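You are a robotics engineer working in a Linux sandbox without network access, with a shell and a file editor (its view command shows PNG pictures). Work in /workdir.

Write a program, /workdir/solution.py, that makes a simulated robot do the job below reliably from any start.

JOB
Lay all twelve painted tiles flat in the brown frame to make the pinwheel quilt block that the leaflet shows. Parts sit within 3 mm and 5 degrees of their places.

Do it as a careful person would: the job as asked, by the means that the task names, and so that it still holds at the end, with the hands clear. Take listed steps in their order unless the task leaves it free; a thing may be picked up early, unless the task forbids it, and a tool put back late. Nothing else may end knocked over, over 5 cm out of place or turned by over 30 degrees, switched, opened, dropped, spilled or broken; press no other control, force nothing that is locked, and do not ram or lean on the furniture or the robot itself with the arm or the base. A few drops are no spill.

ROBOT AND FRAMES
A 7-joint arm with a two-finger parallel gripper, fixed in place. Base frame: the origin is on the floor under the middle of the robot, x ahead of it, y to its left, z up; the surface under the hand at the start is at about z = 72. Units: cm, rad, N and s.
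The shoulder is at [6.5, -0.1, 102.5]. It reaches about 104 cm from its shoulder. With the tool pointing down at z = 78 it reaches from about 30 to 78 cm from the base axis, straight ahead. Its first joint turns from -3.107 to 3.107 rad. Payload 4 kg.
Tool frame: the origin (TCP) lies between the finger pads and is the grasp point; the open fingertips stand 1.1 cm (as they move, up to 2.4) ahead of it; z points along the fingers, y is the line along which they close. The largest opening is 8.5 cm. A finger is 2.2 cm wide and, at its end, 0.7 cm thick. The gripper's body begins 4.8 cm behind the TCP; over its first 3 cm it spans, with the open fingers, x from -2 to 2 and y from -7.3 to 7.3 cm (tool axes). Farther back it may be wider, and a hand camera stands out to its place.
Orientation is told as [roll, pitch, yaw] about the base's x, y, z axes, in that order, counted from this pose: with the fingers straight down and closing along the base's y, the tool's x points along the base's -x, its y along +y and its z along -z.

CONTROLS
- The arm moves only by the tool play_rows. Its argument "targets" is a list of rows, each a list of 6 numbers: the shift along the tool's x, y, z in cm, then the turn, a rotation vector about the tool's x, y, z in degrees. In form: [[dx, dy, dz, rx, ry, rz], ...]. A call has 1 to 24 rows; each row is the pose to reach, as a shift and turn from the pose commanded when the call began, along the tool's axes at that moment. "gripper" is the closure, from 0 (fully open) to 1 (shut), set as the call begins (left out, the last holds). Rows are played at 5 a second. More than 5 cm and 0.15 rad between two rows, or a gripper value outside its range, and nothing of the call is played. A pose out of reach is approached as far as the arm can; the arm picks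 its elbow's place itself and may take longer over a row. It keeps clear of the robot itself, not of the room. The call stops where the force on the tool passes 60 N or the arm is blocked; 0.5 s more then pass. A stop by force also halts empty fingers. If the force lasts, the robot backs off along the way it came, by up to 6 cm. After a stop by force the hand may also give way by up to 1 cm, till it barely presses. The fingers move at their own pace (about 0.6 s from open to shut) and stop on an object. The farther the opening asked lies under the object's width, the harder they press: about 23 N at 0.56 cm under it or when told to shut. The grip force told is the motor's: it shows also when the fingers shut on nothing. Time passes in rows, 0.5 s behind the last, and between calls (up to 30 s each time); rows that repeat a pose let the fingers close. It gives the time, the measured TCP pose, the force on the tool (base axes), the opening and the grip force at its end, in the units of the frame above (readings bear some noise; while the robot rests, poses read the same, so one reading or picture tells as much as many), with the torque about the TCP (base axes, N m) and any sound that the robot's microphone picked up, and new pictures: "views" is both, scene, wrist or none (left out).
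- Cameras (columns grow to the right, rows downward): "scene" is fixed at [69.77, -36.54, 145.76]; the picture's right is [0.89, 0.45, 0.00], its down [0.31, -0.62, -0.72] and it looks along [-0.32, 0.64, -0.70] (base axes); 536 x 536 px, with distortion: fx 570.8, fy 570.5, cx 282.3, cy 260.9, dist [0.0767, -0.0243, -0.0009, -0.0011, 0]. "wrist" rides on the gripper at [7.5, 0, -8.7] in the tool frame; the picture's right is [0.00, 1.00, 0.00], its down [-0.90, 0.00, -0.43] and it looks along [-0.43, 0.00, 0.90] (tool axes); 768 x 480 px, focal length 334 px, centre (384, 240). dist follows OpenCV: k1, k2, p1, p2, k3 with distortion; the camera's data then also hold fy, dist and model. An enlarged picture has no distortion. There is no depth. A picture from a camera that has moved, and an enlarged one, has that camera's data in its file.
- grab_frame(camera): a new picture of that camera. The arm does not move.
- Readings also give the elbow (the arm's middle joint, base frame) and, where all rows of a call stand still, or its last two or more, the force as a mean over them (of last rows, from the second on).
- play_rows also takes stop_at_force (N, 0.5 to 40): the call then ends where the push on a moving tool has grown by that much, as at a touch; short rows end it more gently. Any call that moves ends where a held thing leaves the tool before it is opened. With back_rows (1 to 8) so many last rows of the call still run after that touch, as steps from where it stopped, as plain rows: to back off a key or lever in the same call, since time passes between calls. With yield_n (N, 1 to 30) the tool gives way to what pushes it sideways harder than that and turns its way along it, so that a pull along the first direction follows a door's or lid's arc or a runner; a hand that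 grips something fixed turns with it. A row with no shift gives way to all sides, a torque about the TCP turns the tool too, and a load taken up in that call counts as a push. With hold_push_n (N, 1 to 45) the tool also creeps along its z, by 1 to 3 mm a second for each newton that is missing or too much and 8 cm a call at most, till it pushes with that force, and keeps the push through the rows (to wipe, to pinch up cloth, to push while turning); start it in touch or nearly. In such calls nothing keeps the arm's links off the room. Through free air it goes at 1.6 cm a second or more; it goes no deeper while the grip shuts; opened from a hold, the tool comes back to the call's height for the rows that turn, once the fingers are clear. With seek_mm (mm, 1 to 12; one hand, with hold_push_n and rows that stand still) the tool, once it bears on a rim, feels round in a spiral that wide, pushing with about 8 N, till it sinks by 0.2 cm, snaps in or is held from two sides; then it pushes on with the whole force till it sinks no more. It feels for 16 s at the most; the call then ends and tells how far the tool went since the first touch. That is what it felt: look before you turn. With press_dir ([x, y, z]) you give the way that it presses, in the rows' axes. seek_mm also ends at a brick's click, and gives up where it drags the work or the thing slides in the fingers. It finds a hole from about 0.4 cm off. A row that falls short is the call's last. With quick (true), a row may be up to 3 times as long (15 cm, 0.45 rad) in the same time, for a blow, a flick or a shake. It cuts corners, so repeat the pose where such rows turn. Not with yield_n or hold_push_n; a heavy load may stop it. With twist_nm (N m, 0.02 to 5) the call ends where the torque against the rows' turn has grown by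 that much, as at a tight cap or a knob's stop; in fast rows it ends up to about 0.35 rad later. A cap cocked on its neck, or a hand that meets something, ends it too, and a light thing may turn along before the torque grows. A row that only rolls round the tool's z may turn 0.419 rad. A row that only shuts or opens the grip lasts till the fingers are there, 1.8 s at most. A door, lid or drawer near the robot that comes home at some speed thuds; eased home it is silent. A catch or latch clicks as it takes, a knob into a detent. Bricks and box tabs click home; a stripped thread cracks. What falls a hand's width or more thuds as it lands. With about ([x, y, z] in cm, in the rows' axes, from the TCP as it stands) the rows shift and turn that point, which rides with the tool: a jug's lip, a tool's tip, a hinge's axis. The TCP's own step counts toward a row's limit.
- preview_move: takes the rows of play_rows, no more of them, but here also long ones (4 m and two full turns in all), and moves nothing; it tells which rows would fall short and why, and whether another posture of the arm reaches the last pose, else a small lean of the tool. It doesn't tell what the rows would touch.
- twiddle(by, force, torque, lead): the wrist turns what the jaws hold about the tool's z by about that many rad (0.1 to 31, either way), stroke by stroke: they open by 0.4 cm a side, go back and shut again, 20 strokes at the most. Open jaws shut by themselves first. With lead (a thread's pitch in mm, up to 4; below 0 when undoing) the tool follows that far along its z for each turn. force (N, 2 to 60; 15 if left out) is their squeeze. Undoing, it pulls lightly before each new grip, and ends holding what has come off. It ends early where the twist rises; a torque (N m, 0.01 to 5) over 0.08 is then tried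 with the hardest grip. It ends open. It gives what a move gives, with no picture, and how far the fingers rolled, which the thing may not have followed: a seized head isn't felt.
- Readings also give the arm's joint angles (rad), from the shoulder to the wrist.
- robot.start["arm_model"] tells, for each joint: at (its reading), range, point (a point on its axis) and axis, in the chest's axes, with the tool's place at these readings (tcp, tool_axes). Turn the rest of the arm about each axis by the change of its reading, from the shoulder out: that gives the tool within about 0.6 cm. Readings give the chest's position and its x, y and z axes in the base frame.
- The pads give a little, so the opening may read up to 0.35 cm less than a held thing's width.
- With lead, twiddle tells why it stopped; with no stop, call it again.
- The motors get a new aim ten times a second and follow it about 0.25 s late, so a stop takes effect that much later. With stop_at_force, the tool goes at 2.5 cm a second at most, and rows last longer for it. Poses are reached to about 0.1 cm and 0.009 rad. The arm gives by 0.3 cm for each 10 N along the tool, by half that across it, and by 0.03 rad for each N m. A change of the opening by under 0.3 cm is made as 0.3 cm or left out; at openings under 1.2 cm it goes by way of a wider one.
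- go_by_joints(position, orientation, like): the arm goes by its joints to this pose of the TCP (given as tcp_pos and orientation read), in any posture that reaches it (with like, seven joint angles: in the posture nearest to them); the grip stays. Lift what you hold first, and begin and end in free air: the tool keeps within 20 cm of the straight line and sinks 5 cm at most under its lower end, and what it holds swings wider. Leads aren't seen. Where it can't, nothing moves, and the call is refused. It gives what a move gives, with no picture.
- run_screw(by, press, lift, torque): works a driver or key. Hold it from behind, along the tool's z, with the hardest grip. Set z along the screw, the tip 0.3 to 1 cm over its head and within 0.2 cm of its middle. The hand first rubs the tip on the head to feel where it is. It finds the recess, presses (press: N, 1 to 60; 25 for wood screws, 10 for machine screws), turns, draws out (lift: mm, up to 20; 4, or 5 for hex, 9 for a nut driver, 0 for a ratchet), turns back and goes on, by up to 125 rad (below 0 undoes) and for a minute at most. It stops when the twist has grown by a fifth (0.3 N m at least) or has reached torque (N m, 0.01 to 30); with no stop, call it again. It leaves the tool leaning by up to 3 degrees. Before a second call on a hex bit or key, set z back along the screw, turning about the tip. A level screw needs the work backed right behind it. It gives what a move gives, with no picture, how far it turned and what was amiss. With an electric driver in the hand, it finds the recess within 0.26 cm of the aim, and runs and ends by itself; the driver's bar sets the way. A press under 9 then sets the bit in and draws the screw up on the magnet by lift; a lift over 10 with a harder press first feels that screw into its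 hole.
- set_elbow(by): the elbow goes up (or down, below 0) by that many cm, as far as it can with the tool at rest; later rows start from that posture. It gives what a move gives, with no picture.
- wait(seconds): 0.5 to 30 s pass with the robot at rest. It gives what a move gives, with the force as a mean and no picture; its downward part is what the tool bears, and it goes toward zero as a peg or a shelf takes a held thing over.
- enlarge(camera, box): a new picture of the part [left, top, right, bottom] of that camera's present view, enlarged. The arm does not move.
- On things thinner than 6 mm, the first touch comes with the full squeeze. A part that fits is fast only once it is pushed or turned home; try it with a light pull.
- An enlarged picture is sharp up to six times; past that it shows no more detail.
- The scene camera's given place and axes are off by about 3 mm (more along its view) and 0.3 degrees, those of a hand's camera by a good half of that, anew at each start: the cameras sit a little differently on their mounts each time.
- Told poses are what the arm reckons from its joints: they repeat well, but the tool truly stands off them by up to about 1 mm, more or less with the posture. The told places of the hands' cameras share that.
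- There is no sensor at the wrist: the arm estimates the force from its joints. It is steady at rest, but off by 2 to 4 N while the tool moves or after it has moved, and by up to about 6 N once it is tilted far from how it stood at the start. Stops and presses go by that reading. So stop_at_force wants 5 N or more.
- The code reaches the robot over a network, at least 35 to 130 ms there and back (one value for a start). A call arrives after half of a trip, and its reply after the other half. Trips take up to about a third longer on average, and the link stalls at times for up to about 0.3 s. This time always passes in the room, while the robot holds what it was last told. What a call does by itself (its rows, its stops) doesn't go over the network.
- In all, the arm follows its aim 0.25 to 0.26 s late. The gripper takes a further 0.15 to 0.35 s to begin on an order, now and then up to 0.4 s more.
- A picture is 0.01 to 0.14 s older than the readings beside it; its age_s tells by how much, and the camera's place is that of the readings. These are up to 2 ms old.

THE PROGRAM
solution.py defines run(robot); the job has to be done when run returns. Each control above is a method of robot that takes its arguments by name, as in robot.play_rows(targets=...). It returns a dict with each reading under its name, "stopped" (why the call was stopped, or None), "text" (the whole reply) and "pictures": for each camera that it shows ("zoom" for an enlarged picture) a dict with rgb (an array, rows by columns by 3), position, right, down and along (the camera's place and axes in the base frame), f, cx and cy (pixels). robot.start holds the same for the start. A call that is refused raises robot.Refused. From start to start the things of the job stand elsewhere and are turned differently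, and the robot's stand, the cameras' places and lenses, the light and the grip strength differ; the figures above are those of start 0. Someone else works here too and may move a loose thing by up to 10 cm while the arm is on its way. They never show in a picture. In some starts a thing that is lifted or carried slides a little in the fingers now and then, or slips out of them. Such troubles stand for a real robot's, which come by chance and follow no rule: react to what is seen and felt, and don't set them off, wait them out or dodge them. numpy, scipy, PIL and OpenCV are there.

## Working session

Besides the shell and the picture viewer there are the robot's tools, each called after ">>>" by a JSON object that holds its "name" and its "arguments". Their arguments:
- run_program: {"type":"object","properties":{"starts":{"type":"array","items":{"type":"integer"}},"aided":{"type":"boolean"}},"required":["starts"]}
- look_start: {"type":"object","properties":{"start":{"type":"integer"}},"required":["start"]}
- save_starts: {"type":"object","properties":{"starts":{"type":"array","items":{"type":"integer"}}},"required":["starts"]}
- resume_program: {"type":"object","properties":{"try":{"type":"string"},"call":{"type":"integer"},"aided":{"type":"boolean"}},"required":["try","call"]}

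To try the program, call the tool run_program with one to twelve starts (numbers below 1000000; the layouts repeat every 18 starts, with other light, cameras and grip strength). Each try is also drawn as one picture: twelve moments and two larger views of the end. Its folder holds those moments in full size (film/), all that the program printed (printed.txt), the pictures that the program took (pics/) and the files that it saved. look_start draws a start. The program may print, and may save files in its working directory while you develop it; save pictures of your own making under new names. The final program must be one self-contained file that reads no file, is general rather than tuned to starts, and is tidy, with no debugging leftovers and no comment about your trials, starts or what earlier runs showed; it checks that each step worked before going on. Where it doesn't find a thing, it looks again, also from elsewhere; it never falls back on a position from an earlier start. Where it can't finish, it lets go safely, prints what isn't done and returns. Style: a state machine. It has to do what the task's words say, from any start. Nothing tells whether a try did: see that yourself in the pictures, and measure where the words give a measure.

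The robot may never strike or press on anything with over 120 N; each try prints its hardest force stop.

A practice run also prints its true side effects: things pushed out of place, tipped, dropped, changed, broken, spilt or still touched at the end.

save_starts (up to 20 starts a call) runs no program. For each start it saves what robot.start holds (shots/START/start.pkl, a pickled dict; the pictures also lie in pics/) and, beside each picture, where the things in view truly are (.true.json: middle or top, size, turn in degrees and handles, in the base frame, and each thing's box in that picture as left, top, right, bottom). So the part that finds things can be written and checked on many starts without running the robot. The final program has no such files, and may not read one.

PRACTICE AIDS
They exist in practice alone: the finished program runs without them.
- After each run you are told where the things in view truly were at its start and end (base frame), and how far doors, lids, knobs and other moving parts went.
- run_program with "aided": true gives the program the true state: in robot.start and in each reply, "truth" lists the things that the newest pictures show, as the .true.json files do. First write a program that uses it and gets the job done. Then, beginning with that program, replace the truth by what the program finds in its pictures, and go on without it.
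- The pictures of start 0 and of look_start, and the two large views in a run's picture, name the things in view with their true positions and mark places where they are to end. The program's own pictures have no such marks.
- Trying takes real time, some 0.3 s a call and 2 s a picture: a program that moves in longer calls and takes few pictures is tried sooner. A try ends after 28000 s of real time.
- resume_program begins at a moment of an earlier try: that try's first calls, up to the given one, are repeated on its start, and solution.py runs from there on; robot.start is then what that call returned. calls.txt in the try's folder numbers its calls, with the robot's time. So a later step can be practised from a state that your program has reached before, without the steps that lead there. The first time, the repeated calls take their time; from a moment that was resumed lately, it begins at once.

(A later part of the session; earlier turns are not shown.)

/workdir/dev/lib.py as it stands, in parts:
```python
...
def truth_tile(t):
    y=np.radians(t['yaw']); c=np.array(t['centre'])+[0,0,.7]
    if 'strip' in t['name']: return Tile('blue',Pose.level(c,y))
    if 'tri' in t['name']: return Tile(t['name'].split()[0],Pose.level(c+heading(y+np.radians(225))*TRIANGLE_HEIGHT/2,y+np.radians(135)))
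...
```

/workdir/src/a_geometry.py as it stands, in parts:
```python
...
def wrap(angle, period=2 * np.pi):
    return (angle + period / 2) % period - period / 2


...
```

```bash
cd /workdir && cat src/b_vision.py
```

```text
# ---------------------------------------------------------------- seeing

USUAL_GREY = np.log([96.0, 103.0, 109.0])


def colour_share(colour, shades):
    """How surely log colours, taken relative to the board's grey, are of the named paint."""
    light = shades[..., 1]
    red, blue = shades[..., 0] - light, shades[..., 2] - light
    warmth = red - blue / 2
    if colour == "blue":
        return ramp(blue - red, 0.25, 0.45) * ramp(light, -1.6, -1.3)
    if colour == "red":
        return ramp(red + blue, 0.3, 0.5)
    if colour == "yellow":
        return ramp(-blue - 1.5 * red, 0.15, 0.35) * ramp(light, -0.5, -0.2)
    if colour == "cream":
        return ramp(warmth, 0.29, 0.22) * ramp(warmth, 0.02, 0.07) * ramp(light, 0.2, 0.45)
    if colour == "brown":
        return ramp(warmth, 0.12, 0.24) * ramp(light, 0.4, 0.22) * ramp(red + blue, 0.5, 0.3)
    if colour == "wood":
        return ramp(warmth, 0.15, 0.25) * ramp(light, 0.1, 0.3)
    return ramp(np.hypot(red, blue), 0.15, 0.08) * ramp(light, -0.9, -0.6) * ramp(light, 0.55, 0.4)


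def sample(image, uv, outside=0):
    flat = np.asarray(uv, np.float32).reshape(-1, uv.shape[-2], 2)
    values = cv2.remap(image, flat, None, cv2.INTER_LINEAR, borderValue=outside)
    return values.reshape(uv.shape[:-1] + image.shape[2:])


class View:
    """A picture with its camera. mount is the true camera's pose in the told camera's axes."""

    def __init__(self, picture, grey=USUAL_GREY, mount=Pose()):
        rgb = np.ascontiguousarray(picture["rgb"])
        self.f = float(picture["f"])
        self.centre = np.array([picture["cx"], picture["cy"]]) - 0.5
        if picture.get("dist") is not None:
            ideal = np.array([[self.f, 0, self.centre[0]], [0, self.f, self.centre[1]], [0, 0, 1]])
            real = ideal.copy()
            real[1, 1] = picture.get("fy", self.f)
            rgb = cv2.undistort(rgb, real, np.asarray(picture["dist"], float), None, ideal)
        axes = np.column_stack([picture["right"], picture["down"], picture["along"]])
        self.told = Pose(picture["position"], Rotation.from_matrix(axes).as_matrix())
        self.camera = self.told @ mount
        self.smooth = cv2.GaussianBlur(rgb.astype(np.float32), (0, 0), 0.7) + 4
        self.grey = grey
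        self.clear = np.zeros(rgb.shape[:2], np.float32)
        self.clear[2:-2, 2:-2] = 1

    def project(self, points):
        local = self.camera.inverse()(points)
        return self.centre + self.f * local[..., :2] / np.maximum(local[..., 2:], 0.5)

    def blank_hand(self, tool, opening):
        for block in hand_blocks(opening):
            hull = cv2.convexHull(np.round(self.project(tool(block))).astype(np.int32))
            cv2.fillConvexPoly(self.clear, hull, 0)

    def shades(self, uv):
        """Log colours relative to the grey at these pixels, and whether the pixels are in plain sight."""
        return np.log(np.maximum(sample(self.smooth, uv), 4)) - self.grey, sample(self.clear, uv) > 0.99

    def learn_grey(self, points):
        """Take the board's grey from these points, most of which lie on it."""
        shades, seen = self.shades(self.project(points))
        red, blue = shades[:, 0] - shades[:, 1], shades[:, 2] - shades[:, 1]
        greyish = seen & (np.abs(red) < 0.16) & (np.abs(blue) < 0.16) & (np.abs(shades[:, 1]) < 0.7)
        greyish &= red - blue < 0.17
        if greyish.sum() >= 40:
            self.grey = self.grey + np.median(shades[greyish], axis=0)


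class Plan:
    """A view redrawn as seen from straight above, over a level rectangle around a pose."""

    def __init__(self, view, pose, half_length, half_width, cell):
        xs, ys = np.arange(-half_length, half_length, cell), np.arange(-half_width, half_width, cell)
        self.pose, self.cell = pose, cell
        self.points = pose(np.stack([*np.meshgrid(xs, ys), np.zeros((len(ys), len(xs)))], -1))
        self.shades, self.seen = view.shades(view.project(self.points))

    def share(self, colour):
        return (colour_share(colour, self.shades) * self.seen).astype(np.float32)

    def stencil(self, points, radius):
        """The convex hull of points, given as offsets in base axes, drawn around a kernel's middle."""
        kernel = np.zeros((2 * radius + 1,) * 2, np.uint8)
        cells = (np.asarray(points) @ self.pose.R)[:, :2] / self.cell + radius
        cv2.fillConvexPoly(kernel, cv2.convexHull(np.round(cells * 16).astype(np.int32)), 1, shift=4)
        return kernel.astype(np.float32)


def mean_under(kernel, share, seen, least_seen):
    """The mean share under a kernel at every place; it fades where too little is in sight."""
    total = cv2.filter2D(share, -1, kernel, borderType=cv2.BORDER_CONSTANT)
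    area = cv2.filter2D(seen, -1, kernel, borderType=cv2.BORDER_CONSTANT)
    return total / np.maximum(area, least_seen * kernel.sum())


def spot_frame(view, rim_z):
    """The best match for a brown square with wood inside and grey around: (score, pose)."""
    plan = Plan(view, Pose((30, 0, rim_z)), 62, 90, 0.4)
    seen = plan.seen.astype(np.float32)
    brown, wood, grey = plan.share("brown"), plan.share("wood"), plan.share("grey")
    best = (0.0, None)
    for yaw in np.radians(np.arange(0, 90, 3)):
        hole, rim, gap, surround = [
            plan.stencil(Pose.level((0, 0, 0), yaw)(np.c_[rectangle(side, side), np.zeros(4)]), 46)
            for side in (FRAME_INNER - 0.4, FRAME_OUTER - 0.4, FRAME_OUTER + 1, FRAME_OUTER + 5)]
        score = (mean_under(rim - hole, brown, seen, 0.8) * mean_under(hole, wood, seen, 0.8)
                 * np.minimum(mean_under(surround - gap, grey, seen, 0.7), 0.7) / 0.7)
        at = np.unravel_index(score.argmax(), score.shape)
        if score[at] > best[0]:
            best = (float(score[at]), Pose.level(plan.points[at], yaw))
    return best


def spot_tiles(view, plan, colour, known=()):
    """Tiles of a colour, taken as lying flat, that match the plan: a list of (score, tile)."""
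    share = plan.share(colour)
    for tile in known:
        patch = share > 0
        share[patch] *= ~tile.hides(view.camera.p, plan.points[patch], 0.15)
    solid = cv2.morphologyEx((share > 0.5).astype(np.uint8), cv2.MORPH_OPEN, np.ones((3, 3), np.uint8))
    outline = np.c_[OUTLINES[colour], np.zeros(len(OUTLINES[colour]))]
    radius, rim = int(10 / plan.cell) if colour == "blue" else int(7.5 / plan.cell), round(0.7 / plan.cell)
    found = []
    for left, top, width, height, area in cv2.connectedComponentsWithStats(solid)[2][1:]:
        if not 5 < area * plan.cell ** 2 < 260:
            continue
        window = np.s_[max(top - 3 * rim, 0):top + height + 3 * rim, max(left - 3 * rim, 0):left + width + 3 * rim]
        part, seen, points = share[window].copy(), plan.seen[window].astype(np.float32), plan.points[window]
        ray = plan.points[top + height // 2, left + width // 2] - view.camera.p
        foot = ray * THICK / (ray[2] - THICK)
        stencils = []
        for yaw in np.radians(np.arange(0, 180, 3) if colour == "blue" else np.arange(0, 360, 6)):
            face = Pose.level((0, 0, 0), yaw)(outline)
            body = plan.stencil(np.vstack([face, face + foot]), radius)
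            around = cv2.dilate(body, np.ones((2 * rim + 1,) * 2, np.uint8)) - body
            face = plan.stencil(face, radius)
            stencils.append((yaw, face if colour == "cream" else body, around))
        while part.sum() * plan.cell ** 2 > 5:
            scores = np.array([mean_under(body, part, seen, 0.75) - mean_under(around, part, seen, 0.5)
                               for _, body, around in stencils])
            index, *at = np.unravel_index(scores.argmax(), scores.shape)
            if scores.max() < 0.5:
                break
            tile = Tile(colour, Pose.level(points[tuple(at)], stencils[index][0]))
            found.append((float(scores.max()), tile))
            part *= ~tile.hides(view.camera.p, points.reshape(-1, 3), 0.3).reshape(part.shape)
    return found


def edge_samples(view, body, others, spacing):
    """Points on the body's visible edges, with the edges' directions and which are top edges."""
    points, directions, on_top, wall_widths = [], [], [], []
    eye = body.pose.inverse()(view.camera.p)
    for a, b, wall in body.rims():
        length = norm(b - a)
        count = max(3, int(length / spacing))
        along = np.r_[b - a, 0] / length
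        top = np.r_[a, 0] + np.linspace(0.35, length - 0.35, count)[:, None] * along
        facing = (eye[:2] - a) @ [along[1], -along[0]] > 0
        for drop in (0.0, wall) if facing else (0.0,):
            points.append(top - UP * drop)
            directions.append(np.tile(along, (count, 1)))
            on_top.append(np.full(count, drop == 0))
            wall_widths.append(np.full(count, wall * facing))
    points, directions = body.pose(np.vstack(points)), np.vstack(directions) @ body.pose.R.T
    on_top, wall_widths = np.concatenate(on_top), np.concatenate(wall_widths)
    keep = np.ones(len(points), bool)
    for other in others:
        if other is not body and norm(other.pose.p - body.pose.p) < 24:
            for part in other.parts():
                raised = part.pose.p[2] > points[:, 2] + 0.3
                keep &= ~part.hides(view.camera.p, points + UP * 0.2 * ~raised[:, None], 0.12)
    return points[keep], directions[keep], on_top[keep], wall_widths[keep]


def measure_edges(view, body, others, reach):
    """Find the body's edges in the view within about reach of where they should be.

    Returns the edge points, for each the vector whose product with a shift of the point is its
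    shift across the edge, the shift that the picture asks for, and a weight from 0 to 1.
    """
    scale = view.f / max(norm(body.pose.p - view.camera.p), 5.0)
    points, directions, on_top, walls = edge_samples(view, body, others, max(0.45, 7 / scale))
    if not len(points):
        return points, points, np.zeros(0), np.zeros(0)
    uv = view.project(points)
    tangent = view.project(points + directions * 0.01) - uv
    tangent /= np.linalg.norm(tangent, axis=1)[:, None] + 1e-12
    normal = np.c_[-tangent[:, 1], tangent[:, 0]]
    wall_px = np.abs(((view.project(points - body.pose.R[:, 2] * walls[:, None]) - uv) * normal).sum(1))
    spread = max(reach * scale, 1.2)
    offsets = np.arange(-np.ceil(2 * spread + 4), np.ceil(2 * spread + 4) + 0.1, 0.5)
    grid = (uv[:, None, None] + offsets[None, :, None, None] * normal[:, None, None]
            + np.arange(-3, 4, 1.5)[None, None, :, None] * tangent[:, None, None])
    grid = grid.reshape(len(uv), -1, 2)
    seen = (sample(view.clear, grid) > 0.99).reshape(len(uv), len(offsets), -1).all(2)
    profile = np.maximum(sample(view.smooth, grid), 4).reshape(len(uv), len(offsets), -1, 3).mean(2)
    shades = np.log(profile) - view.grey
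    paint = colour_share(body.colour, shades)

    def shifted(values, steps):
        return values[:, np.clip(np.arange(len(offsets)) + steps, 0, len(offsets) - 1)]

    slope = np.linalg.norm(shifted(profile, 1) - shifted(profile, -1), axis=2)
    contrast = np.linalg.norm(shifted(shades, 3) - shifted(shades, -3), axis=2)
    peak = (slope >= shifted(slope, 1)) & (slope > shifted(slope, -1)) & shifted(seen, 3) & shifted(seen, -4)
    inside, outside = shifted(paint, -4), shifted(paint, 4)
    inner_end = shifted(shades, -8) + shifted(shades, -6) - 2 * shifted(shades, -4)
    plain = np.exp(-(np.linalg.norm(inner_end, axis=2) / 0.45) ** 2)
    strength = contrast ** 2 / (contrast ** 2 + 0.1 ** 2)
    both_painted = (on_top & (wall_px > 3))[:, None] & (body.colour in ("blue", "red", "yellow"))
    suits = np.where(both_painted, 0.3 + 0.7 * outside, 1 - 0.5 * outside) * (0.25 + 0.75 * inside)
    if body.colour == "cream":
        suits = np.where(on_top[:, None], suits, 0.7)
    score = peak * strength * suits * np.where(on_top[:, None], 0.3 + 0.7 * plain, 1.0)
    score *= np.exp(-0.5 * (offsets / spread) ** 2)
    rows, best = np.arange(len(uv)), np.clip(score.argmax(1), 1, len(offsets) - 2)
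    before, at, after = (slope[rows, best + k] for k in (-1, 0, 1))
    fine = np.clip(0.5 * (before - after) / np.minimum(before - 2 * at + after, -1e-6), -0.5, 0.5)
    miss = offsets[best] + 0.5 * fine
    weight = np.minimum(score[rows, best] * 2, 1.0)
    usable = seen[:, len(offsets) // 2 - 4] & seen[:, len(offsets) // 2 + 3] & (on_top | (wall_px > 3))
    local = view.camera.inverse()(points)
    across = np.c_[normal, -(normal * local[:, :2]).sum(1) / local[:, 2]] @ view.camera.R.T
    across *= (view.f / local[:, 2] / scale)[:, None]
    return points[usable], across[usable], miss[usable] / scale, weight[usable]


def solve_step(jacobian, miss, weight, reach, prior_offset, prior_spread):
    """One robust least-squares step, held to a prior that lies prior_offset away."""
    noise, stiffness = max(reach / 2, 0.03), 1 / np.asarray(prior_spread) ** 2
    step = np.zeros(jacobian.shape[1])
    for width in (2.0, 1.0, 0.7):
        rest = (miss - jacobian @ step) / (noise * width)
        rows = jacobian.T * (weight / (1 + rest ** 2) / (2 * noise) ** 2)
        step = np.linalg.solve(rows @ jacobian + np.diag(stiffness), rows @ miss + stiffness * prior_offset)
    return step


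def fit(bodies, views, others, spread, reaches):
    """Move the bodies as one until their edges match the views.

    spread tells how far they may shift along, and turn about, the first body's axes.
    Returns the share of their visible edges that match, and the number of points that do.
    """
    lead, first = bodies[0], bodies[0].pose
    axes = np.kron(np.eye(2), first.R)
    for reach in reaches:
        found = [measure_edges(view, body, others, reach) for view in views for body in bodies]
        points, across, miss, weight = map(np.concatenate, zip(*found))
        if len(points) < 6:
            return 0.0, 0
        jacobian = np.c_[across, np.cross(points - lead.pose.p, across)] @ axes
        step = solve_step(jacobian, miss, weight, reach, lead.pose.step_to(first) @ axes, spread)
        change = lead.pose.moved(*(axes @ step).reshape(2, 3)) @ lead.pose.inverse()
        for body in bodies:
            body.pose = change @ body.pose
    matching = (weight > 0.3) & (np.abs(miss - jacobian @ step) < max(reach, 0.06))
    return float(matching.mean()), int(matching.sum())


def calibrate(frame, views):
    """Fit the hand camera's mount and the frame's place together. Returns (mount, matching share)."""
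    mount, first = Pose(), frame.pose
    spread = [0.3, 0.3, 0.3, 0.006, 0.006, 0.006, 3, 3, 0.01, 0.001, 0.001, 0.3]
    for reach in (0.4, 0.3, 0.2, 0.1, 0.06, 0.05, 0.05):
        jacobians, misses, weights = [], [], []
        for view in views:
            points, across, miss, weight = measure_edges(view, frame, [], reach)
            jacobians.append(np.c_[-across @ view.told.R, -np.cross(points - view.camera.p, across) @ view.told.R,
                                   across, np.cross(points - frame.pose.p, across)])
            misses.append(miss)
            weights.append(weight)
        jacobian, miss, weight = np.vstack(jacobians), np.concatenate(misses), np.concatenate(weights)
        prior = np.r_[mount.step_to(Pose()), frame.pose.step_to(first)]
        step = solve_step(jacobian, miss, weight, reach, prior, spread)
        mount, frame.pose = mount.moved(step[:3], step[3:6]), frame.pose.moved(step[6:9], step[9:])
        for view in views:
            view.camera = view.told @ mount
    return mount, float(((weight > 0.3) & (np.abs(miss) < 0.1)).mean())
```

```bash
cd /workdir && cat dev/lib.py dev/kin.py dev/base.py dev/aided.py
```

```text
import pickle,json,glob,time,sys
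for f in sorted(glob.glob('/workdir/src/[a-z]_*.py')): exec(compile(open(f).read(),f,'exec'))
np.set_printoptions(precision=3,suppress=True,linewidth=160)
def truth_tile(t):
    y=np.radians(t['yaw']); c=np.array(t['centre'])+[0,0,.7]
    if 'strip' in t['name']: return Tile('blue',Pose.level(c,y))
    if 'tri' in t['name']: return Tile(t['name'].split()[0],Pose.level(c+heading(y+np.radians(225))*TRIANGLE_HEIGHT/2,y+np.radians(135)))
def draw(view,bodies,others=(),edges=True,sc=1):
    im=np.clip(view.smooth-4,0,255).astype(np.uint8); im=cv2.resize(im,None,fx=sc,fy=sc,interpolation=cv2.INTER_CUBIC)
    cs,_=cv2.findContours(cv2.resize((view.clear<0.5).astype(np.uint8),None,fx=sc,fy=sc,interpolation=cv2.INTER_NEAREST),cv2.RETR_LIST,cv2.CHAIN_APPROX_SIMPLE); cv2.drawContours(im,cs,-1,(255,0,255),1)
    for b in bodies:
        if edges:
            P,A,m,w=measure_edges(view,b,others,0.05)
            for p,mm,ww in zip((view.project(P)+.5)*sc-.5,m,w): cv2.circle(im,tuple(np.round(p*16).astype(int)),20,(0,255,0) if ww>.3 and abs(mm)<.06 else (255,0,0),-1,cv2.LINE_AA,4)
        else:
            uv=(view.project(b.corners()[:len(b.outline)])+.5)*sc-.5
            cv2.polylines(im,[np.round(uv*16).astype(np.int32)],True,(0,255,0),1,cv2.LINE_AA,4)
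    return im
def sheet(ims,nc=2,sc=1,name='dev/v.png'):
    H=max(i.shape[0] for i in ims); W=max(i.shape[1] for i in ims)
    ims=[cv2.copyMakeBorder(i,0,H-i.shape[0],0,W-i.shape[1],0) for i in ims]
    while len(ims)%nc: ims.append(ims[0]*0)
    M=np.vstack([np.hstack(ims[i:i+nc]) for i in range(0,len(ims),nc)])
    cv2.imwrite(name,cv2.resize(M,None,fx=sc,fy=sc,interpolation=cv2.INTER_AREA)[...,::-1])
class Kin:
    def __init__(s,start):
        m=start['arm_model']; c=np.array(start['chest position'])
        s.at=np.array(m['at']); s.ax=np.array(m['axis']); s.ax/=np.linalg.norm(s.ax,axis=1)[:,None]
        s.pt=np.array(m['point'])+c; s.tcp=np.array(m['tcp'])+c; s.R=np.array(m['tool_axes']).T
        s.lim=np.array(m['range'])
    def fk(s,q):
        R=np.eye(3); t=np.zeros(3); A=[];P=[]
        for a,p,d in zip(s.ax,s.pt,q-s.at):
            A.append(R@a); P.append(R@p+t)
            r=cv2.Rodrigues(a*d)[0]
            t=t+R@(p-r@p); R=R@r
        tcp=R@s.tcp+t; A=np.array(A);P=np.array(P)
        return tcp,R@s.R,np.vstack([np.cross(A,tcp-P).T,30*A.T])
    def ik(s,p,R):
        az=np.arctan2(p[1]-s.pt[0,1],p[0]-s.pt[0,0]); yaw=np.arctan2(-R[1,0],-R[0,0])
        q=np.array([az,0.6,0,1.5,0,1.0,(yaw-az)%(2*np.pi)-np.pi])
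        for i in range(40):
            t,Q,J=s.fk(q); e=np.r_[p-t,30*Rot.from_matrix(R@Q.T).as_rotvec()]
            J[:,2]=0
            dq=J.T@np.linalg.solve(J@J.T+np.eye(6)*0.5,e); q=q+dq*min(1,0.3/max(abs(dq).max(),1e-9))
        return q,np.linalg.norm(e)
import numpy as np, pickle, cv2
from scipy.spatial.transform import Rotation as Rot
R0=np.diag([-1.,1,-1])
def rmat(rpy): return Rot.from_euler('xyz',rpy).as_matrix()@R0
def down(yaw): return rmat([0,0,yaw])
class A:
    def __init__(s,robot):
        s.r=robot; s.up(robot.start); s.log=[]
    def up(s,r):
        s.last=r
        if 'tcp_pos' in r:
            s.p=np.array(r['tcp_pos']); s.R=rmat(r['orientation'])
        return r
    def move(s,p,R,step=4.0,hold=0,**kw):
        d=s.R.T@(np.array(p)-s.p); w=Rot.from_matrix(s.R.T@R).as_rotvec()
        n=int(max(1,np.ceil(np.linalg.norm(d)/step),np.ceil(np.linalg.norm(w)/0.14)))
        if n+hold>24:
            k=20/n
            s.up(s.r.play_rows(targets=[[*map(float,d*i/n),*map(float,np.degrees(w)*i/n)] for i in range(1,21)],**kw))
            return s.move(p,R,step,hold,**kw)
        rows=[[*map(float,d*i/n),*map(float,np.degrees(w)*i/n)] for i in range(1,n+1)]
        rows+=[rows[-1]]*hold
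        return s.up(s.r.play_rows(targets=rows,**kw))
    def grip(s,w):
        return s.up(s.r.play_rows(targets=[[0]*6],gripper=float(np.clip(1-w/8.5,0,1))))
    def show(s,tag):
        r=s.last
        print(tag,r['time_s'],r['tcp_pos'],r['orientation'],r['force'],r['gripper_width'],r['finger_force'],r['stopped'])
    def pic(s,tag,box=None):
        r=s.r.grab_frame(camera='wrist') if box is None else s.r.enlarge(camera='wrist',box=box)
        p=list(r['pictures'].values())[0]
        s.log.append(dict(tag=tag,pic=p,p=s.p.copy(),R=s.R.copy(),truth=r.get('truth'),w=s.last['gripper_width'],q=s.last['joint angles'],keys=list(r.keys()),text=r['text']))
        return p
    def save(s): pickle.dump(s.log,open('log.pkl','wb'))
def tip(w): return 1.1+np.sqrt(5.749**2-(3.7-(8.5-w)/2)**2)-4.4
def wrap(a): return (a+np.pi)%(2*np.pi)-np.pi
def U(a): return np.array([np.cos(a),np.sin(a)])
def yaw_of(R): return np.arctan2(-R[1,0],-R[0,0])
def az(p): return np.arctan2(p[1],p[0]-6)
class B(A):
    def __init__(s,robot):
        super().__init__(robot); s.cp=s.p.copy(); s.cR=s.R.copy(); s.truth={}
    def rows(s,poses,**kw):
        for i in range(0,len(poses),24):
            ch=poses[i:i+24]
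            rows=[[*map(float,s.cR.T@(p-s.cp)),*map(float,np.degrees(Rot.from_matrix(s.cR.T@R).as_rotvec()))] for p,R in ch]
            r=s.up(s.r.play_rows(targets=rows,**kw))
            s.cp,s.cR=np.array(ch[-1][0],float),ch[-1][1]
            if r['stopped'] or np.linalg.norm(s.p-s.cp)>0.4:
                print('STOP',r['stopped'],s.p-s.cp); s.cp,s.cR=s.p.copy(),s.R.copy(); return False
            s.cp+=0.25*(s.p-s.cp); s.cR=Rot.from_rotvec(0.25*Rot.from_matrix(s.R@s.cR.T).as_rotvec()).as_matrix()@s.cR
        return True
    def go(s,p,yaw,step=4.0,**kw):
        p=np.array(p,float); y0=yaw_of(s.cR); r0=wrap(y0-az(s.cp)-np.pi); r1=wrap(yaw-az(p)-np.pi)
        dy=r1-r0+wrap(az(p)-az(s.cp))
        n=int(max(1,np.ceil(np.linalg.norm(p-s.cp)/step),np.ceil(abs(dy)/0.14)))
        return s.rows([(s.cp+(p-s.cp)*i/n,down(y0+dy*i/n)) for i in range(1,n+1)],**kw)
def run(robot):
    a=B(robot); k=Kin(robot.start)
    a.pic('start')
    T=robot.start['truth']
    f=[t for t in T if t['name']=='block frame'][0]; fc=np.array(f['centre'][:2]); up=np.radians(f['yaw'])+np.pi/2
    ex,ey=U(up-np.pi/2),U(up)
    p=np.array([*fc,100.]); yaw=up+np.pi/2; q,e=k.ik(p,down(yaw))
    a.up(robot.go_by_joints(position=p.tolist(),orientation=[0,0,float(wrap(yaw))],like=q.tolist())); a.cp,a.cR=a.p.copy(),a.R.copy()
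    for dy,z in ((90,88),(135,84),(180,90),(225,84),(270,88)):
        yaw=up+np.radians(dy); a.go([*(fc+U(yaw)*(3 if z>85 else 4)),z],yaw); a.pic('calib')
    things={}
    for lat in (-46,-23,0,23,46):
        yaw=up+np.pi; a.go([*(fc+ex*lat*0.85-ey*6),98],yaw); a.pic('survey')
        for t in a.log[-1]['truth']: things[t['name'],tuple(t['centre'])]=t
    def conv(t):
        y=np.radians(t['yaw']); c=np.array(t['centre'][:2])
        if 'strip' in t['name']: return c,y,2.3
        return c+U(y+np.radians(225))*2.086,y+np.radians(135),4.17
    slots=[]
    for i in range(4):
        r=up+i*np.pi/2; slots.append(('strip',fc+U(r)*7.28+U(r-np.pi/2)*1.2,r+np.pi/2))
    def tri(i,cream):
        r=up+i*np.pi/2
        if cream: return fc+U(r)*4.58+U(r-np.pi/2)*1.53,r+np.pi/4-np.pi/2
        return fc+U(r)*4.58+U(r+np.pi/2)*1.53,r-np.pi/4-np.pi/2+np.pi*0
    def trislot(i,cream):
        r=up+i*np.pi/2; sg=-1 if cream else 1
        apexdir=r-sg*np.pi/4
        return fc+U(r)*4.6+U(r+sg*np.pi/2)*1.54,apexdir-np.pi/2
    for nm,i,c in (('red',1,0),('red',3,0),('yellow',0,0),('yellow',2,0),('cream',0,1),('cream',1,1),('cream',2,1),('cream',3,1)):
        slots.append((nm,*trislot(i,c)))
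    for nm,sp,sy in slots:
        c=[t for t in things.values() if nm in t['name'] and np.abs(np.array(t['centre'][:2])-fc).max()>9.5]
        if not c: print('none',nm); continue
        t=c[0]; things.pop((t['name'],tuple(t['centre'])))
        p,y,w=conv(t)
        if np.hypot(p[0]-6,p[1])>71: print('far',nm); continue
        opts=[(max(abs(wrap(y+o-az(p)-np.pi)),abs(wrap(sy+o2-az(sp)-np.pi))),y+o,sy+o2) for o in (0,np.pi) for o2 in ((0,np.pi) if nm=='strip' else (o,))]
        _,gy,py=min(opts)
        a.go([*a.cp[:2],83],yaw_of(a.cR),gripper=0.0)
        a.go([*(p+U(gy)*3),83],gy); a.pic('look '+nm)
        tt=[t for t in a.log[-1]['truth'] if nm in t['name']]; t2=min(tt,key=lambda u:np.linalg.norm(np.array(u['centre'])-t['centre']))
        if t2['centre']!=t['centre']: print('moved',t,t2); continue
        a.go([*p,78.5],gy,gripper=1-(w+1.6)/8.5); a.pic('pre '+nm)
        z=t['centre'][2]+0.7-0.55+tip(w)
        a.go([*p,z],gy,step=0.5,stop_at_force=8); a.grip(w-0.7); a.show('grip '+nm)
        a.go([*p,80],gy,step=2); a.pic('hand '+nm,[192,60,576,420] if nm=='strip' else [224,190,544,390])
        a.go([*sp,80],py); zs=74.8+0.85+0.25+tip(w)
        a.go([*sp,zs],py,step=1); a.pic('hover '+nm); a.pic('hoverz '+nm,[128,100,640,420]); a.show('hover'); print(a.last['joint angles'],(a.p-[*sp,zs]).round(2))
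        zi=(73.4+0.85+0.05 if nm=='strip' else 74.8+0.1)+tip(w)
        a.go([*sp,zi],py,step=0.2,stop_at_force=6); a.show('in'); print((a.p-[*sp,zi]).round(2))
        a.grip(w+0.6); a.go([*sp,81],py,step=2); a.grip(8.5); a.pic('after '+nm); a.pic('afterz '+nm,[128,60,640,380])
        tt=[conv(t) for t in a.log[-1]['truth'] if nm in t['name']]; b=min(tt,key=lambda u:np.linalg.norm(u[0]-sp))
        print('  ==> err',(b[0]-sp).round(2),np.degrees(wrap(2*(b[1]-sy))/2).round(1))
    yaw=up+np.pi; a.go([*(fc+U(yaw)*3),86],yaw); a.pic('final'); a.pic('finalz',[128,0,640,320])
    a.save()
```

View /workdir/start0/pics/000_scene.png

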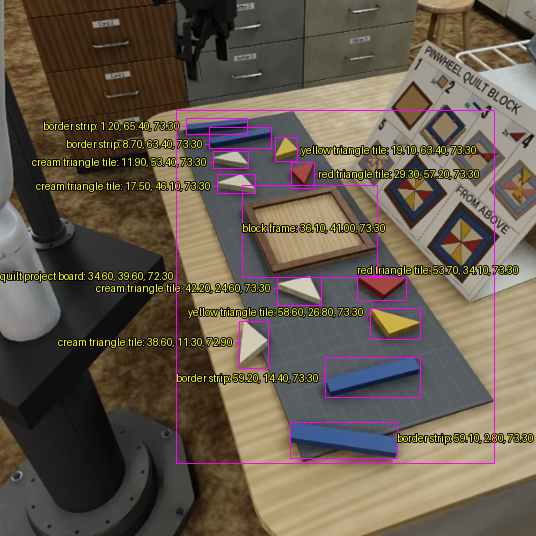

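```bash
cd /workdir && cat dev/t4.py dev/t5.py dev/t2.py; ls shots/0 shots/0/pics; python3 -c "
import json
print(json.dumps(json.load(open('shots/0/pics/000_scene.true.json')))[:3000])"
```

```text
exec(open('dev/lib.py').read())
L=pickle.load(open('runs/005_start15/log.pkl','rb'))
mp,mR,grey,fp,fR=pickle.load(open('dev/cal15.pkl','rb')); mount=Pose(mp,mR)
def mk(l):
    v=View(l['pic'],grey,mount); v.blank_hand(Pose(l['p'],l['R']),l['w']); return v
fr=Frame(Pose(fp,fR)); ims=[]
TF=Pose.level((49.5,3.5,74.1),-np.pi/2)
def fmt(s): return ' '.join(f'{x:5.2f}' for x in s[:3])+' |'+' '.join(f'{x:5.1f}' for x in np.degrees(s[3:]))
placed=[]
for i,l in enumerate(L):
    tag=l['tag'].split(); 
    if tag[0]=='look':
        col='blue' if tag[1]=='strip' else tag[1]
        v=mk(l); v2=mk(L[i+1]); plan=Plan(v,Pose((*L[i+1]['p'][:2],74.0)),12,12,0.2)
        sc,t=min(spot_tiles(v,plan,col),key=lambda x:norm(x[1].pose.p-L[i+1]['p'])); p0=t.pose
        u=min([truth_tile(x) for x in l['truth'] if truth_tile(x)],key=lambda u:norm(u.pose.p-t.pose.p))
        out=f'{i} {col} {sc:.2f}'
        for vs in ([v],[v,v2]):
            t.pose=p0; q=fit([t],vs,[],[1,1,.5,.25,.25,.3],[.5,.4,.25,.15,.1,.06,.05])
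            s=u.pose.step_to(t.pose); s[5]=wrap(t.pose.yaw-u.pose.yaw,np.pi); s[3:5]=turn_vector(t.pose.R@turn(-UP*t.pose.yaw))[:2]
            out+=f'   q{q[0]:.2f} {fmt(s)}'
        print(out)
    if tag[0] in('hover','hoverz') and l['w']>0:
        col='blue' if tag[1]=='strip' else tag[1]
        v=mk(l); tool=Pose(l['p'],l['R']); best=None
        for y in (0,np.pi):
            nom=Pose((0,0,fingertip_lead(l['w'])-.55),TOOL_DOWN@turn(UP*y)); t=Tile(col,tool@nom)
            q=fit([t],[v],[],[.5,.1,.3,.01,.15,.015],[.3,.2,.1,.06,.05])
            if best is None or q>best[0]: best=(q,t,(tool@nom).step_to(t.pose)@np.kron(np.eye(2),tool.R))
        q,t,s=best
        f=Frame(fr.pose); pl=[Tile(c,fr.pose@p) for c,p in placed]
        q2=fit([f]+pl,[v],[f,t]+pl,[.15,.15,.1,.002,.002,.01],[.2,.1,.06,.05])
        print('   ',tag[0],f'q{q[0]:.2f} {q[1]}',fmt(s),f'  frame q{q2[0]:.2f} {q2[1]}',fmt(fr.pose.step_to(f.pose)))
        held=f.pose.inverse()@t.pose
        if i in (28,43,71,92): ims.append(draw(v,[t,f]+pl,[t,f]+pl))
    if tag[0]=='afterz' and i!=80:
        v=mk(l); f=Frame(fr.pose); pl=[Tile(c,fr.pose@p) for c,p in placed]; t=Tile(col,fr.pose@Pose.level((*held.p[:2],.7),held.yaw))
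        q2=fit([f]+pl,[v],[f,t]+pl,[.15,.15,.1,.002,.002,.01],[.2,.1,.06,.05]); t.pose=f.pose@fr.pose.inverse()@t.pose; p0=t.pose
        q=fit([t],[v],[f]+pl,[.5,.5,.3,.1,.1,.1],[.25,.15,.1,.06,.05])
        print('    after',f'q{q[0]:.2f} {q[1]}',fmt(p0.step_to(t.pose)),f'  frame q{q2[0]:.2f} {q2[1]}',fmt(fr.pose.step_to(f.pose)))
        placed.append((col,f.pose.inverse()@t.pose))
        if i in (73,94): ims.append(draw(v,[t,f]+pl,[t,f]+pl))
sheet(ims)
exec(open('dev/lib.py').read())
def bundle(path,tags,fpose,grey):
    L=pickle.load(open(path,'rb')); L=[l for i,l in enumerate(L) if l['tag'] in tags and i<16]
    vs=[View(l['pic'],grey) for l in L]; fr=Frame(fpose)
    mount,q=calibrate(fr,[v for v,l in zip(vs,L) if l['tag'] in('calib','frame')])
    for v,l in zip(vs,L): v.camera=v.told@mount; v.blank_hand(Pose(l['p'],l['R']),l['w'])
    frs=[Frame(fr.pose) for v in vs]
    occ=[[Tile('blue',Pose(l['p'],l['R'])@Pose((0,0,1.87),TOOL_DOWN))] if 'hover' in l['tag'] else [] for l in L]
    for f,v,o in zip(frs,vs,occ): fit([f],[v],o,[.3,.3,.3,.003,.003,.02],[.2,.1,.06,.05])
    n=len(vs); J=[];M=[];W=[]
    for k,(f,v,o) in enumerate(zip(frs,vs,occ)):
        P,A,m,w=measure_edges(v,f,o,0.05); loc=f.pose.inverse()(P)
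        ax=np.abs(loc[:,:2]).argmax(1); out=np.zeros_like(loc); out[np.arange(len(loc)),ax]=np.sign(loc[np.arange(len(loc)),ax]); out=out@f.pose.R.T
        outer=np.abs(loc[:,:2]).max(1)>9.5; top=loc[:,2]>-.1
        g=(A*out).sum(1); P0=fr.pose(loc); m=m+(A*(P-P0)).sum(1)
        nui=np.zeros((len(P),6*n)); nui[:,6*k:6*k+6]=np.c_[A,np.cross(P-v.camera.p,A)]
        J.append(np.c_[-A@v.told.R,-np.cross(P-v.camera.p,A)@v.told.R,A,np.cross(P-fr.pose.p,A),g*(outer&top),g*(~outer&top),g*(~outer&~top),A[:,2]*(~outer&~top),g*(outer&~top),nui]); M.append(m); W.append(w)
    J=np.vstack(J);M=np.concatenate(M);W=np.concatenate(W)
    sp=np.r_[[.3]*3,[.006]*3,3,3,.01,.001,.001,.3,[.2]*5,([.03]*3+[.0005]*3)*n]
    x=np.zeros(len(sp))
    for it in range(8):
        r=M-J@x; w=W/(1+(r/(.2 if it<2 else .02))**2)/.03**2; x=np.linalg.solve((J.T*w)@J+np.diag(1/sp**2),(J.T*w)@M)
    print('mount',mount.p+x[:3],(turn_vector(mount.R)+x[3:6])*1000,'frame',fr.pose.p+x[6:9],np.degrees(fr.pose.yaw+x[11]))
    print('outer',FRAME_OUTER+2*x[12],'inner top',FRAME_INNER+2*x[13],'inner floor',FRAME_INNER+2*x[14],'floor dz',x[15],'outer foot',FRAME_OUTER+2*x[16],'rms',np.median(abs(M-J@x)))
    print(x[17:].reshape(-1,6)[:,:3].T)
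bundle('runs/005_start15/log.pkl',('calib','survey','hover strip','hoverz strip'),Pose.level((49.5,3.5,74.1),-np.pi/2),np.log([100,103,108.]))
bundle('runs/003_start1/log.pkl',('frame','framez','low','closed'),Pose.level((44.5,3.5,74.1),-np.pi/2),np.log([75,80,90.]))
exec(open('dev/lib.py').read())
# coarse detection + fit on the start pictures
import collections
stat=collections.Counter(); bad=[]
starts=range(int(sys.argv[1]),int(sys.argv[2]))
for s in starts:
    d=pickle.load(open(f'shots/{s}/start.pkl','rb'))
    T=json.load(open(f'shots/{s}/pics/000_scene.true.json'))['things']+json.load(open(f'shots/{s}/pics/000_wrist.true.json'))['things']
    T=list({(t['name'],tuple(t['centre'])):t for t in T}.values())
    b=[t for t in T if 'board' in t['name']]
    sv=View(d['pictures']['scene']); t0=time.time(); sc,fp=spot_frame(sv,74.1)
    f=[t for t in T if 'frame' in t['name']]
    line=f"{s} frame {sc:.2f} "+(f"{norm(fp.p[:2]-f[0]['centre'][:2]):.1f} {np.degrees(wrap(fp.yaw-np.radians(f[0]['yaw']),np.pi/2)):.0f}" if f else str(fp.p))
    if not b: print(line); continue
    B=Pose.level((*b[0]['centre'][:2],72.6),np.radians(b[0]['yaw']))
    v=View(d['pictures']['wrist']); v.blank_hand(Pose(d['tcp_pos'],Rotation.from_euler('xyz',d['orientation']).as_matrix()@TOOL_DOWN),8.5)
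    v.learn_grey(B([[i,j,0] for i in np.arange(-42,42,1.) for j in np.arange(-13,13,1.)]))
    plan=Plan(v,B.moved(UP*1.4),58,26,0.25)
    tt=[(truth_tile(t),t) for t in T if truth_tile(t)]
    got=[]; hit=set()
    for c in OUTLINES:
        for sc,t in spot_tiles(v,plan,c):
            q=fit([t],[v],[],[1,1,.4,.2,.2,.3],[.5,.4,.25,.15,.1,.06]); got.append(t)
            u,ut=min([x for x in tt if x[0].colour==c],key=lambda x:norm(x[0].pose.p-t.pose.p))
            e=norm((u.pose.p-t.pose.p)[:2]); dy=np.degrees(wrap(u.pose.yaw-t.pose.yaw,np.pi if c=='blue' else 2*np.pi)); dt=np.degrees(t.pose.tilt)-ut['tilt']
            ok=e<1.0 and abs(dy)<5 and abs(dt)<5; stat[ok]+=1; hit.add(id(u))
            if not ok: line+=f"\n    {c} sc {sc:.2f} q {q[0]:.2f} n {q[1]} e {e:.1f} dy {dy:.0f} tilt {np.degrees(t.pose.tilt):.0f}/{ut['tilt']} z {t.pose.p[2]:.1f} uv {v.project(t.pose.p).round()}"
            else: stat['q%.1f'%q[0]]+=1
    for u,ut in tt:
        if id(u) not in hit and v.shades(v.project(u.corners()))[1].all(): line+=f"\n    MISSED {u.colour} {ut['tilt']} {v.project(u.pose.p).round()}"; stat['miss']+=1
    print(line,'' ,round(time.time()-t0,1)); cv2.imwrite(f'dev/det_{s}.png',draw(v,got,edges=False)[...,::-1])
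print(sorted(stat.items(),key=str))
shots/0:
pics
start.pkl

shots/0/pics:
000_scene.json
000_scene.png
000_scene.true.json
000_wrist.json
000_wrist.png
000_wrist.true.json
{"time_s": 0.0, "things": [{"name": "border strip", "centre": [8.7, 63.4, 73.3], "size": [14.3, 2.3, 1.4], "yaw": 46.0, "tilt": 0, "foot_top_z": [72.6, 74.0], "box": [209, 127, 271, 148]}, {"name": "red triangle tile", "centre": [29.3, 57.2, 73.3], "size": [5.9, 5.9, 1.4], "yaw": -35.0, "tilt": 0, "foot_top_z": [72.6, 74.0], "box": [291, 162, 314, 188]}, {"name": "cream triangle tile", "centre": [38.6, 11.3, 72.9], "size": [5.9, 5.9, 1.4], "yaw": 158.0, "tilt": 9, "foot_top_z": [71.6, 74.2], "box": [239, 321, 268, 368]}, {"name": "border strip", "centre": [59.2, 14.4, 73.3], "size": [14.3, 2.3, 1.4], "yaw": 43.0, "tilt": 0, "foot_top_z": [72.6, 74.0], "box": [325, 357, 420, 397]}, {"name": "yellow triangle tile", "centre": [58.6, 26.8, 73.3], "size": [5.9, 5.9, 1.4], "yaw": 50.0, "tilt": 0, "foot_top_z": [72.6, 74.0], "box": [370, 308, 420, 339]}, {"name": "cream triangle tile", "centre": [11.9, 53.4, 73.3], "size": [5.9, 5.9, 1.4], "yaw": -125.0, "tilt": 0, "foot_top_z": [72.6, 74.0], "box": [213, 151, 248, 168]}, {"name": "border strip", "centre": [59.1, 2.8, 73.3], "size": [14.3, 2.3, 1.4], "yaw": -162.0, "tilt": 0, "foot_top_z": [72.6, 74.0], "box": [290, 422, 397, 458]}, {"name": "red triangle tile", "centre": [53.7, 34.1, 73.3], "size": [5.9, 5.9, 1.4], "yaw": 69.0, "tilt": 0, "foot_top_z": [72.6, 74.0], "box": [357, 277, 406, 300]}, {"name": "cream triangle tile", "centre": [17.5, 46.1, 73.3], "size": [5.9, 5.9, 1.4], "yaw": -122.0, "tilt": 0, "foot_top_z": [72.6, 74.0], "box": [217, 174, 255, 193]}, {"name": "border strip", "centre": [1.2, 65.4, 73.3], "size": [14.3, 2.3, 1.4], "yaw": 38.0, "tilt":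 0, "foot_top_z": [72.6, 74.0], "box": [186, 118, 247, 134]}, {"name": "yellow triangle tile", "centre": [19.1, 63.4, 73.3], "size": [5.9, 5.9, 1.4], "yaw": 145.0, "tilt": 0, "foot_top_z": [72.6, 74.0], "box": [275, 137, 297, 161]}, {"name": "cream triangle tile", "centre": [42.2, 24.6, 73.3], "size": [5.9, 5.9, 1.4], "yaw": -136.0, "tilt": 0, "foot_top_z": [72.6, 74.0], "box": [277, 277, 321, 305]}, {"name": "block frame", "centre": [36.1, 41.0, 73.3], "size": [20.1, 20.1, 1.5], "yaw": -45.0, "tilt": 0, "foot_top_z": [72.6, 74.1], "box": [242, 185, 377, 277]}, {"name": "quilt project board", "centre": [34.6, 39.6, 72.3], "size": [88.0, 29.5, 0.6], "yaw": -45.0, "tilt": 0, "foot_top_z": [72.0, 72.6], "box": [176, 110, 494, 463]}]}
```

```bash
cd /workdir && df -h . | tail -1; du -sh runs/*; ls runs/005_start15 runs/005_start15/pics | head -24; head -8 runs/005_start15/calls.txt | cut -c1-220; cat dev/show.py; python3 dev/show.py runs/005_start15 7,8,9,10 0.8 2; python3 - <<'E'
import pickle
d=pickle.load(open('shots/0/start.pkl','rb'))
print(d.keys()); print(d['arm_model'])
E
```

```text
/dev/vda        252G  1.7G   80G   3% /
8.9M	runs/002_start0
20M	runs/003_start1
4.8M	runs/004_start1
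150M	runs/005_start15
runs/005_start15:
calls.txt
film
film.png
log.pkl
pics
printed.txt
solution.py

runs/005_start15/pics:
000_scene.json
000_scene.png
000_wrist.json
000_wrist.png
001_wrist.json
001_wrist.png
005_wrist.json
005_wrist.png
007_wrist.json
007_wrist.png
010_wrist.json
010_wrist.png
012_wrist.json
012_wrist.png
1 0.1 s grab_frame
2 12.6 s go_by_joints
3 14.0 s play_rows
4 14.1 s grab_frame
5 15.8 s play_rows
6 15.9 s grab_frame
7 17.7 s play_rows
8 17.7 s grab_frame
import pickle,sys,numpy as np,cv2
L=pickle.load(open(sys.argv[1]+'/log.pkl','rb'))
idx=[int(x) for x in sys.argv[2].split(',')]; sc=float(sys.argv[3]) if len(sys.argv)>3 else 1; nc=int(sys.argv[4]) if len(sys.argv)>4 else 2
ims=[]
for i in idx:
    im=np.zeros((480,768,3),np.uint8); r=L[i]['pic']['rgb'][:480,:768]; im[:r.shape[0],:r.shape[1]]=r
    cv2.putText(im,f"{i} {L[i]['tag']}",(5,22),0,.7,(255,0,255),2); ims.append(cv2.resize(im,None,fx=sc,fy=sc,interpolation=cv2.INTER_AREA))
while len(ims)%nc: ims.append(ims[0]*0)
cv2.imwrite('dev/v.png',np.vstack([np.hstack(ims[i:i+nc]) for i in range(0,len(ims),nc)])[...,::-1])
dict_keys(['stopped', 'text', 'time_s', 'tcp_pos', 'orientation', 'force', 'wrist_torque', 'gripper_width', 'finger_force', 'joint angles', 'elbow', 'chest position', 'chest axes', 'pictures', 'arm_model'])
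{'at': [1.33378, 0.35186, -0.01763, 1.54514, 0.0075, 1.24267, 1.78984], 'range': [[-3.05433, 3.05433], [-2.19911, 2.19911], [-3.05433, 3.05433], [0.03491, 2.53073], [-3.05433, 3.05433], [-2.04204, 2.04204], [-3.05433, 3.05433]], 'point': [[6.0, 0.0, -12.84], [6.52, -0.13, 0.0], [8.84, 6.77, 19.75], [9.92, 13.96, 39.5], [13.58, 33.37, 32.83], [15.74, 43.17, 29.44], [15.75, 43.21, 12.69]], 'axis': [[0.0, 0.0, 1.0], [-0.972, 0.2348, 0.0], [-0.0809, -0.335, -0.9388], [-0.9758, 0.2187, 0.0061], [-0.2053, -0.9248, 0.3203], [-0.9763, 0.2164, -0.0011], [-0.0015, -0.0018, 1.0]], 'slides': [False, False, False, False, False, False, False], 'tcp': [15.77, 43.23, -1.51], 'tool_axes': [[-1.0, -0.0009, -0.0015], [-0.001, 1.0, 0.0018], [0.0015, 0.0018, -1.0]]}
```

View /workdir/dev/v.png

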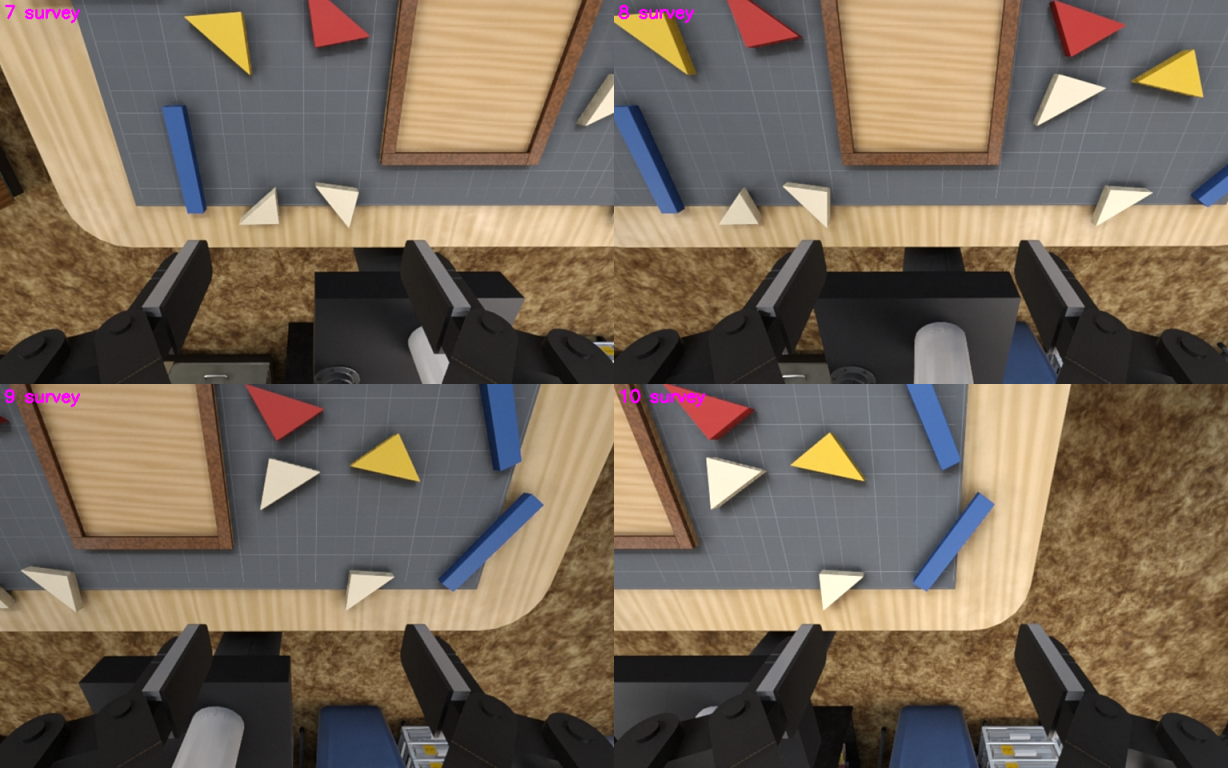

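```bash
cd /workdir && cat > dev/st.py <<'E'
exec(open('dev/lib.py').read())
for s in range(18):
    T=[]
    for k in (s,s+18):
        T+=json.load(open(f'shots/{k}/pics/000_scene.true.json'))['things']+json.load(open(f'shots/{k}/pics/000_wrist.true.json'))['things'] if k==s else []
    T=list({(t['name'],tuple(t['centre'])):t for t in T}.values())
    d=pickle.load(open(f'shots/{s}/start.pkl','rb'))
    f=[t for t in T if 'frame' in t['name']]
    tt=[(truth_tile(t),t) for t in T if truth_tile(t)]
    out=[]
    for u,t in tt:
        r=np.hypot(u.pose.p[0]-6,u.pose.p[1]); az=np.arctan2(u.pose.p[1],u.pose.p[0]-6)
        if r>70 or r<31: out.append(f"{u.colour[0]}{r:.0f}/{abs(np.degrees(wrap(u.pose.yaw-az,np.pi))):.0f}/t{t['tilt']}")
    print(s,len(tt),f[0]['centre'][:2] if f else None,f[0]['yaw'] if f else None,np.round(d['tcp_pos']),round(d['joint angles'][6],1),round(d['chest position'][2],1),np.round(d['pictures']['scene']['position']),' '.join(out))
E
python3 dev/st.py
```

```text
0 12 [36.1, 41.0] -45.0 [ 16.  43. 101.] 1.8 102.5 [ 70. -37. 146.] 
1 12 [44.5, 3.5] -90.0 [ 45.   9. 107.] 2.6 102.5 [  1. -63. 141.] c29/37/t0
2 12 [39.6, 37.5] -45.0 [54.  8. 98.] 2.5 102.5 [-41.  69. 146.] 
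3 12 [50.2, 34.0] -45.0 [ 43.  16. 105.] 2.6 102.5 [ 54. -80. 165.] b76/1/t0 r78/49/t12
4 12 [43.1, 33.9] -45.0 [ 36.  22. 100.] 2.4 102.5 [-43.  57. 139.] r71/51/t13
5 12 [50.2, 41.0] -45.0 [17. 49. 99.] 1.8 102.5 [ 48. -28. 167.] y71/15/t0 b71/6/t6 b74/22/t0 y70/35/t0
6 12 [49.5, -1.5] -90.0 [47. 21. 99.] 2.4 102.5 [ -0.  45. 163.] c26/55/t14
7 12 [46.7, 37.5] -45.0 [37. 31. 98.] 2.3 102.5 [ 66. -30. 161.] y70/12/t0 y73/20/t0
8 12 [46.7, 37.5] -45.0 [ 45.  10. 107.] 2.6 102.5 [-62.  84. 161.] r75/88/t10 r76/56/t0
9 12 [46.7, 37.5] -45.0 [31. 40. 98.] 2.1 102.5 [ 43. -41. 158.] b75/63/t0
10 12 [39.6, 44.6] -45.0 [ 13.  44. 104.] 1.7 102.5 [ 45. -71. 161.] r71/18/t0 y78/37/t0
11 12 [49.5, -1.5] -90.0 [ 35. -30. 102.] -2.3 102.5 [-10.  72. 188.] c27/81/t12
12 12 None None [ 46.  -2. 102.] -2.4 102.5 [-35.  44. 153.] b70/40/t0 y74/36/t0
13 12 [49.5, -1.5] -90.0 [ 43.  12. 102.] 2.5 102.5 [ -6.  89. 171.] c25/36/t13
14 12 [36.1, 41.0] -45.0 [ 26.  38. 101.] 2.1 102.5 [ 44. -81. 156.] y74/70/t0
15 12 [49.5, 3.5] -90.0 [ 49.  12. 105.] 2.5 102.5 [ -8. 110. 158.] 
16 12 [43.1, 41.0] -45.0 [ 18.  42. 104.] 1.9 102.5 [ 54. -59. 181.] y74/84/t0
17 12 [36.1, 41.0] -45.0 [34. 37. 97.] 2.2 102.5 [-27.  59. 163.] b71/52/t19 y74/5/t0
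```

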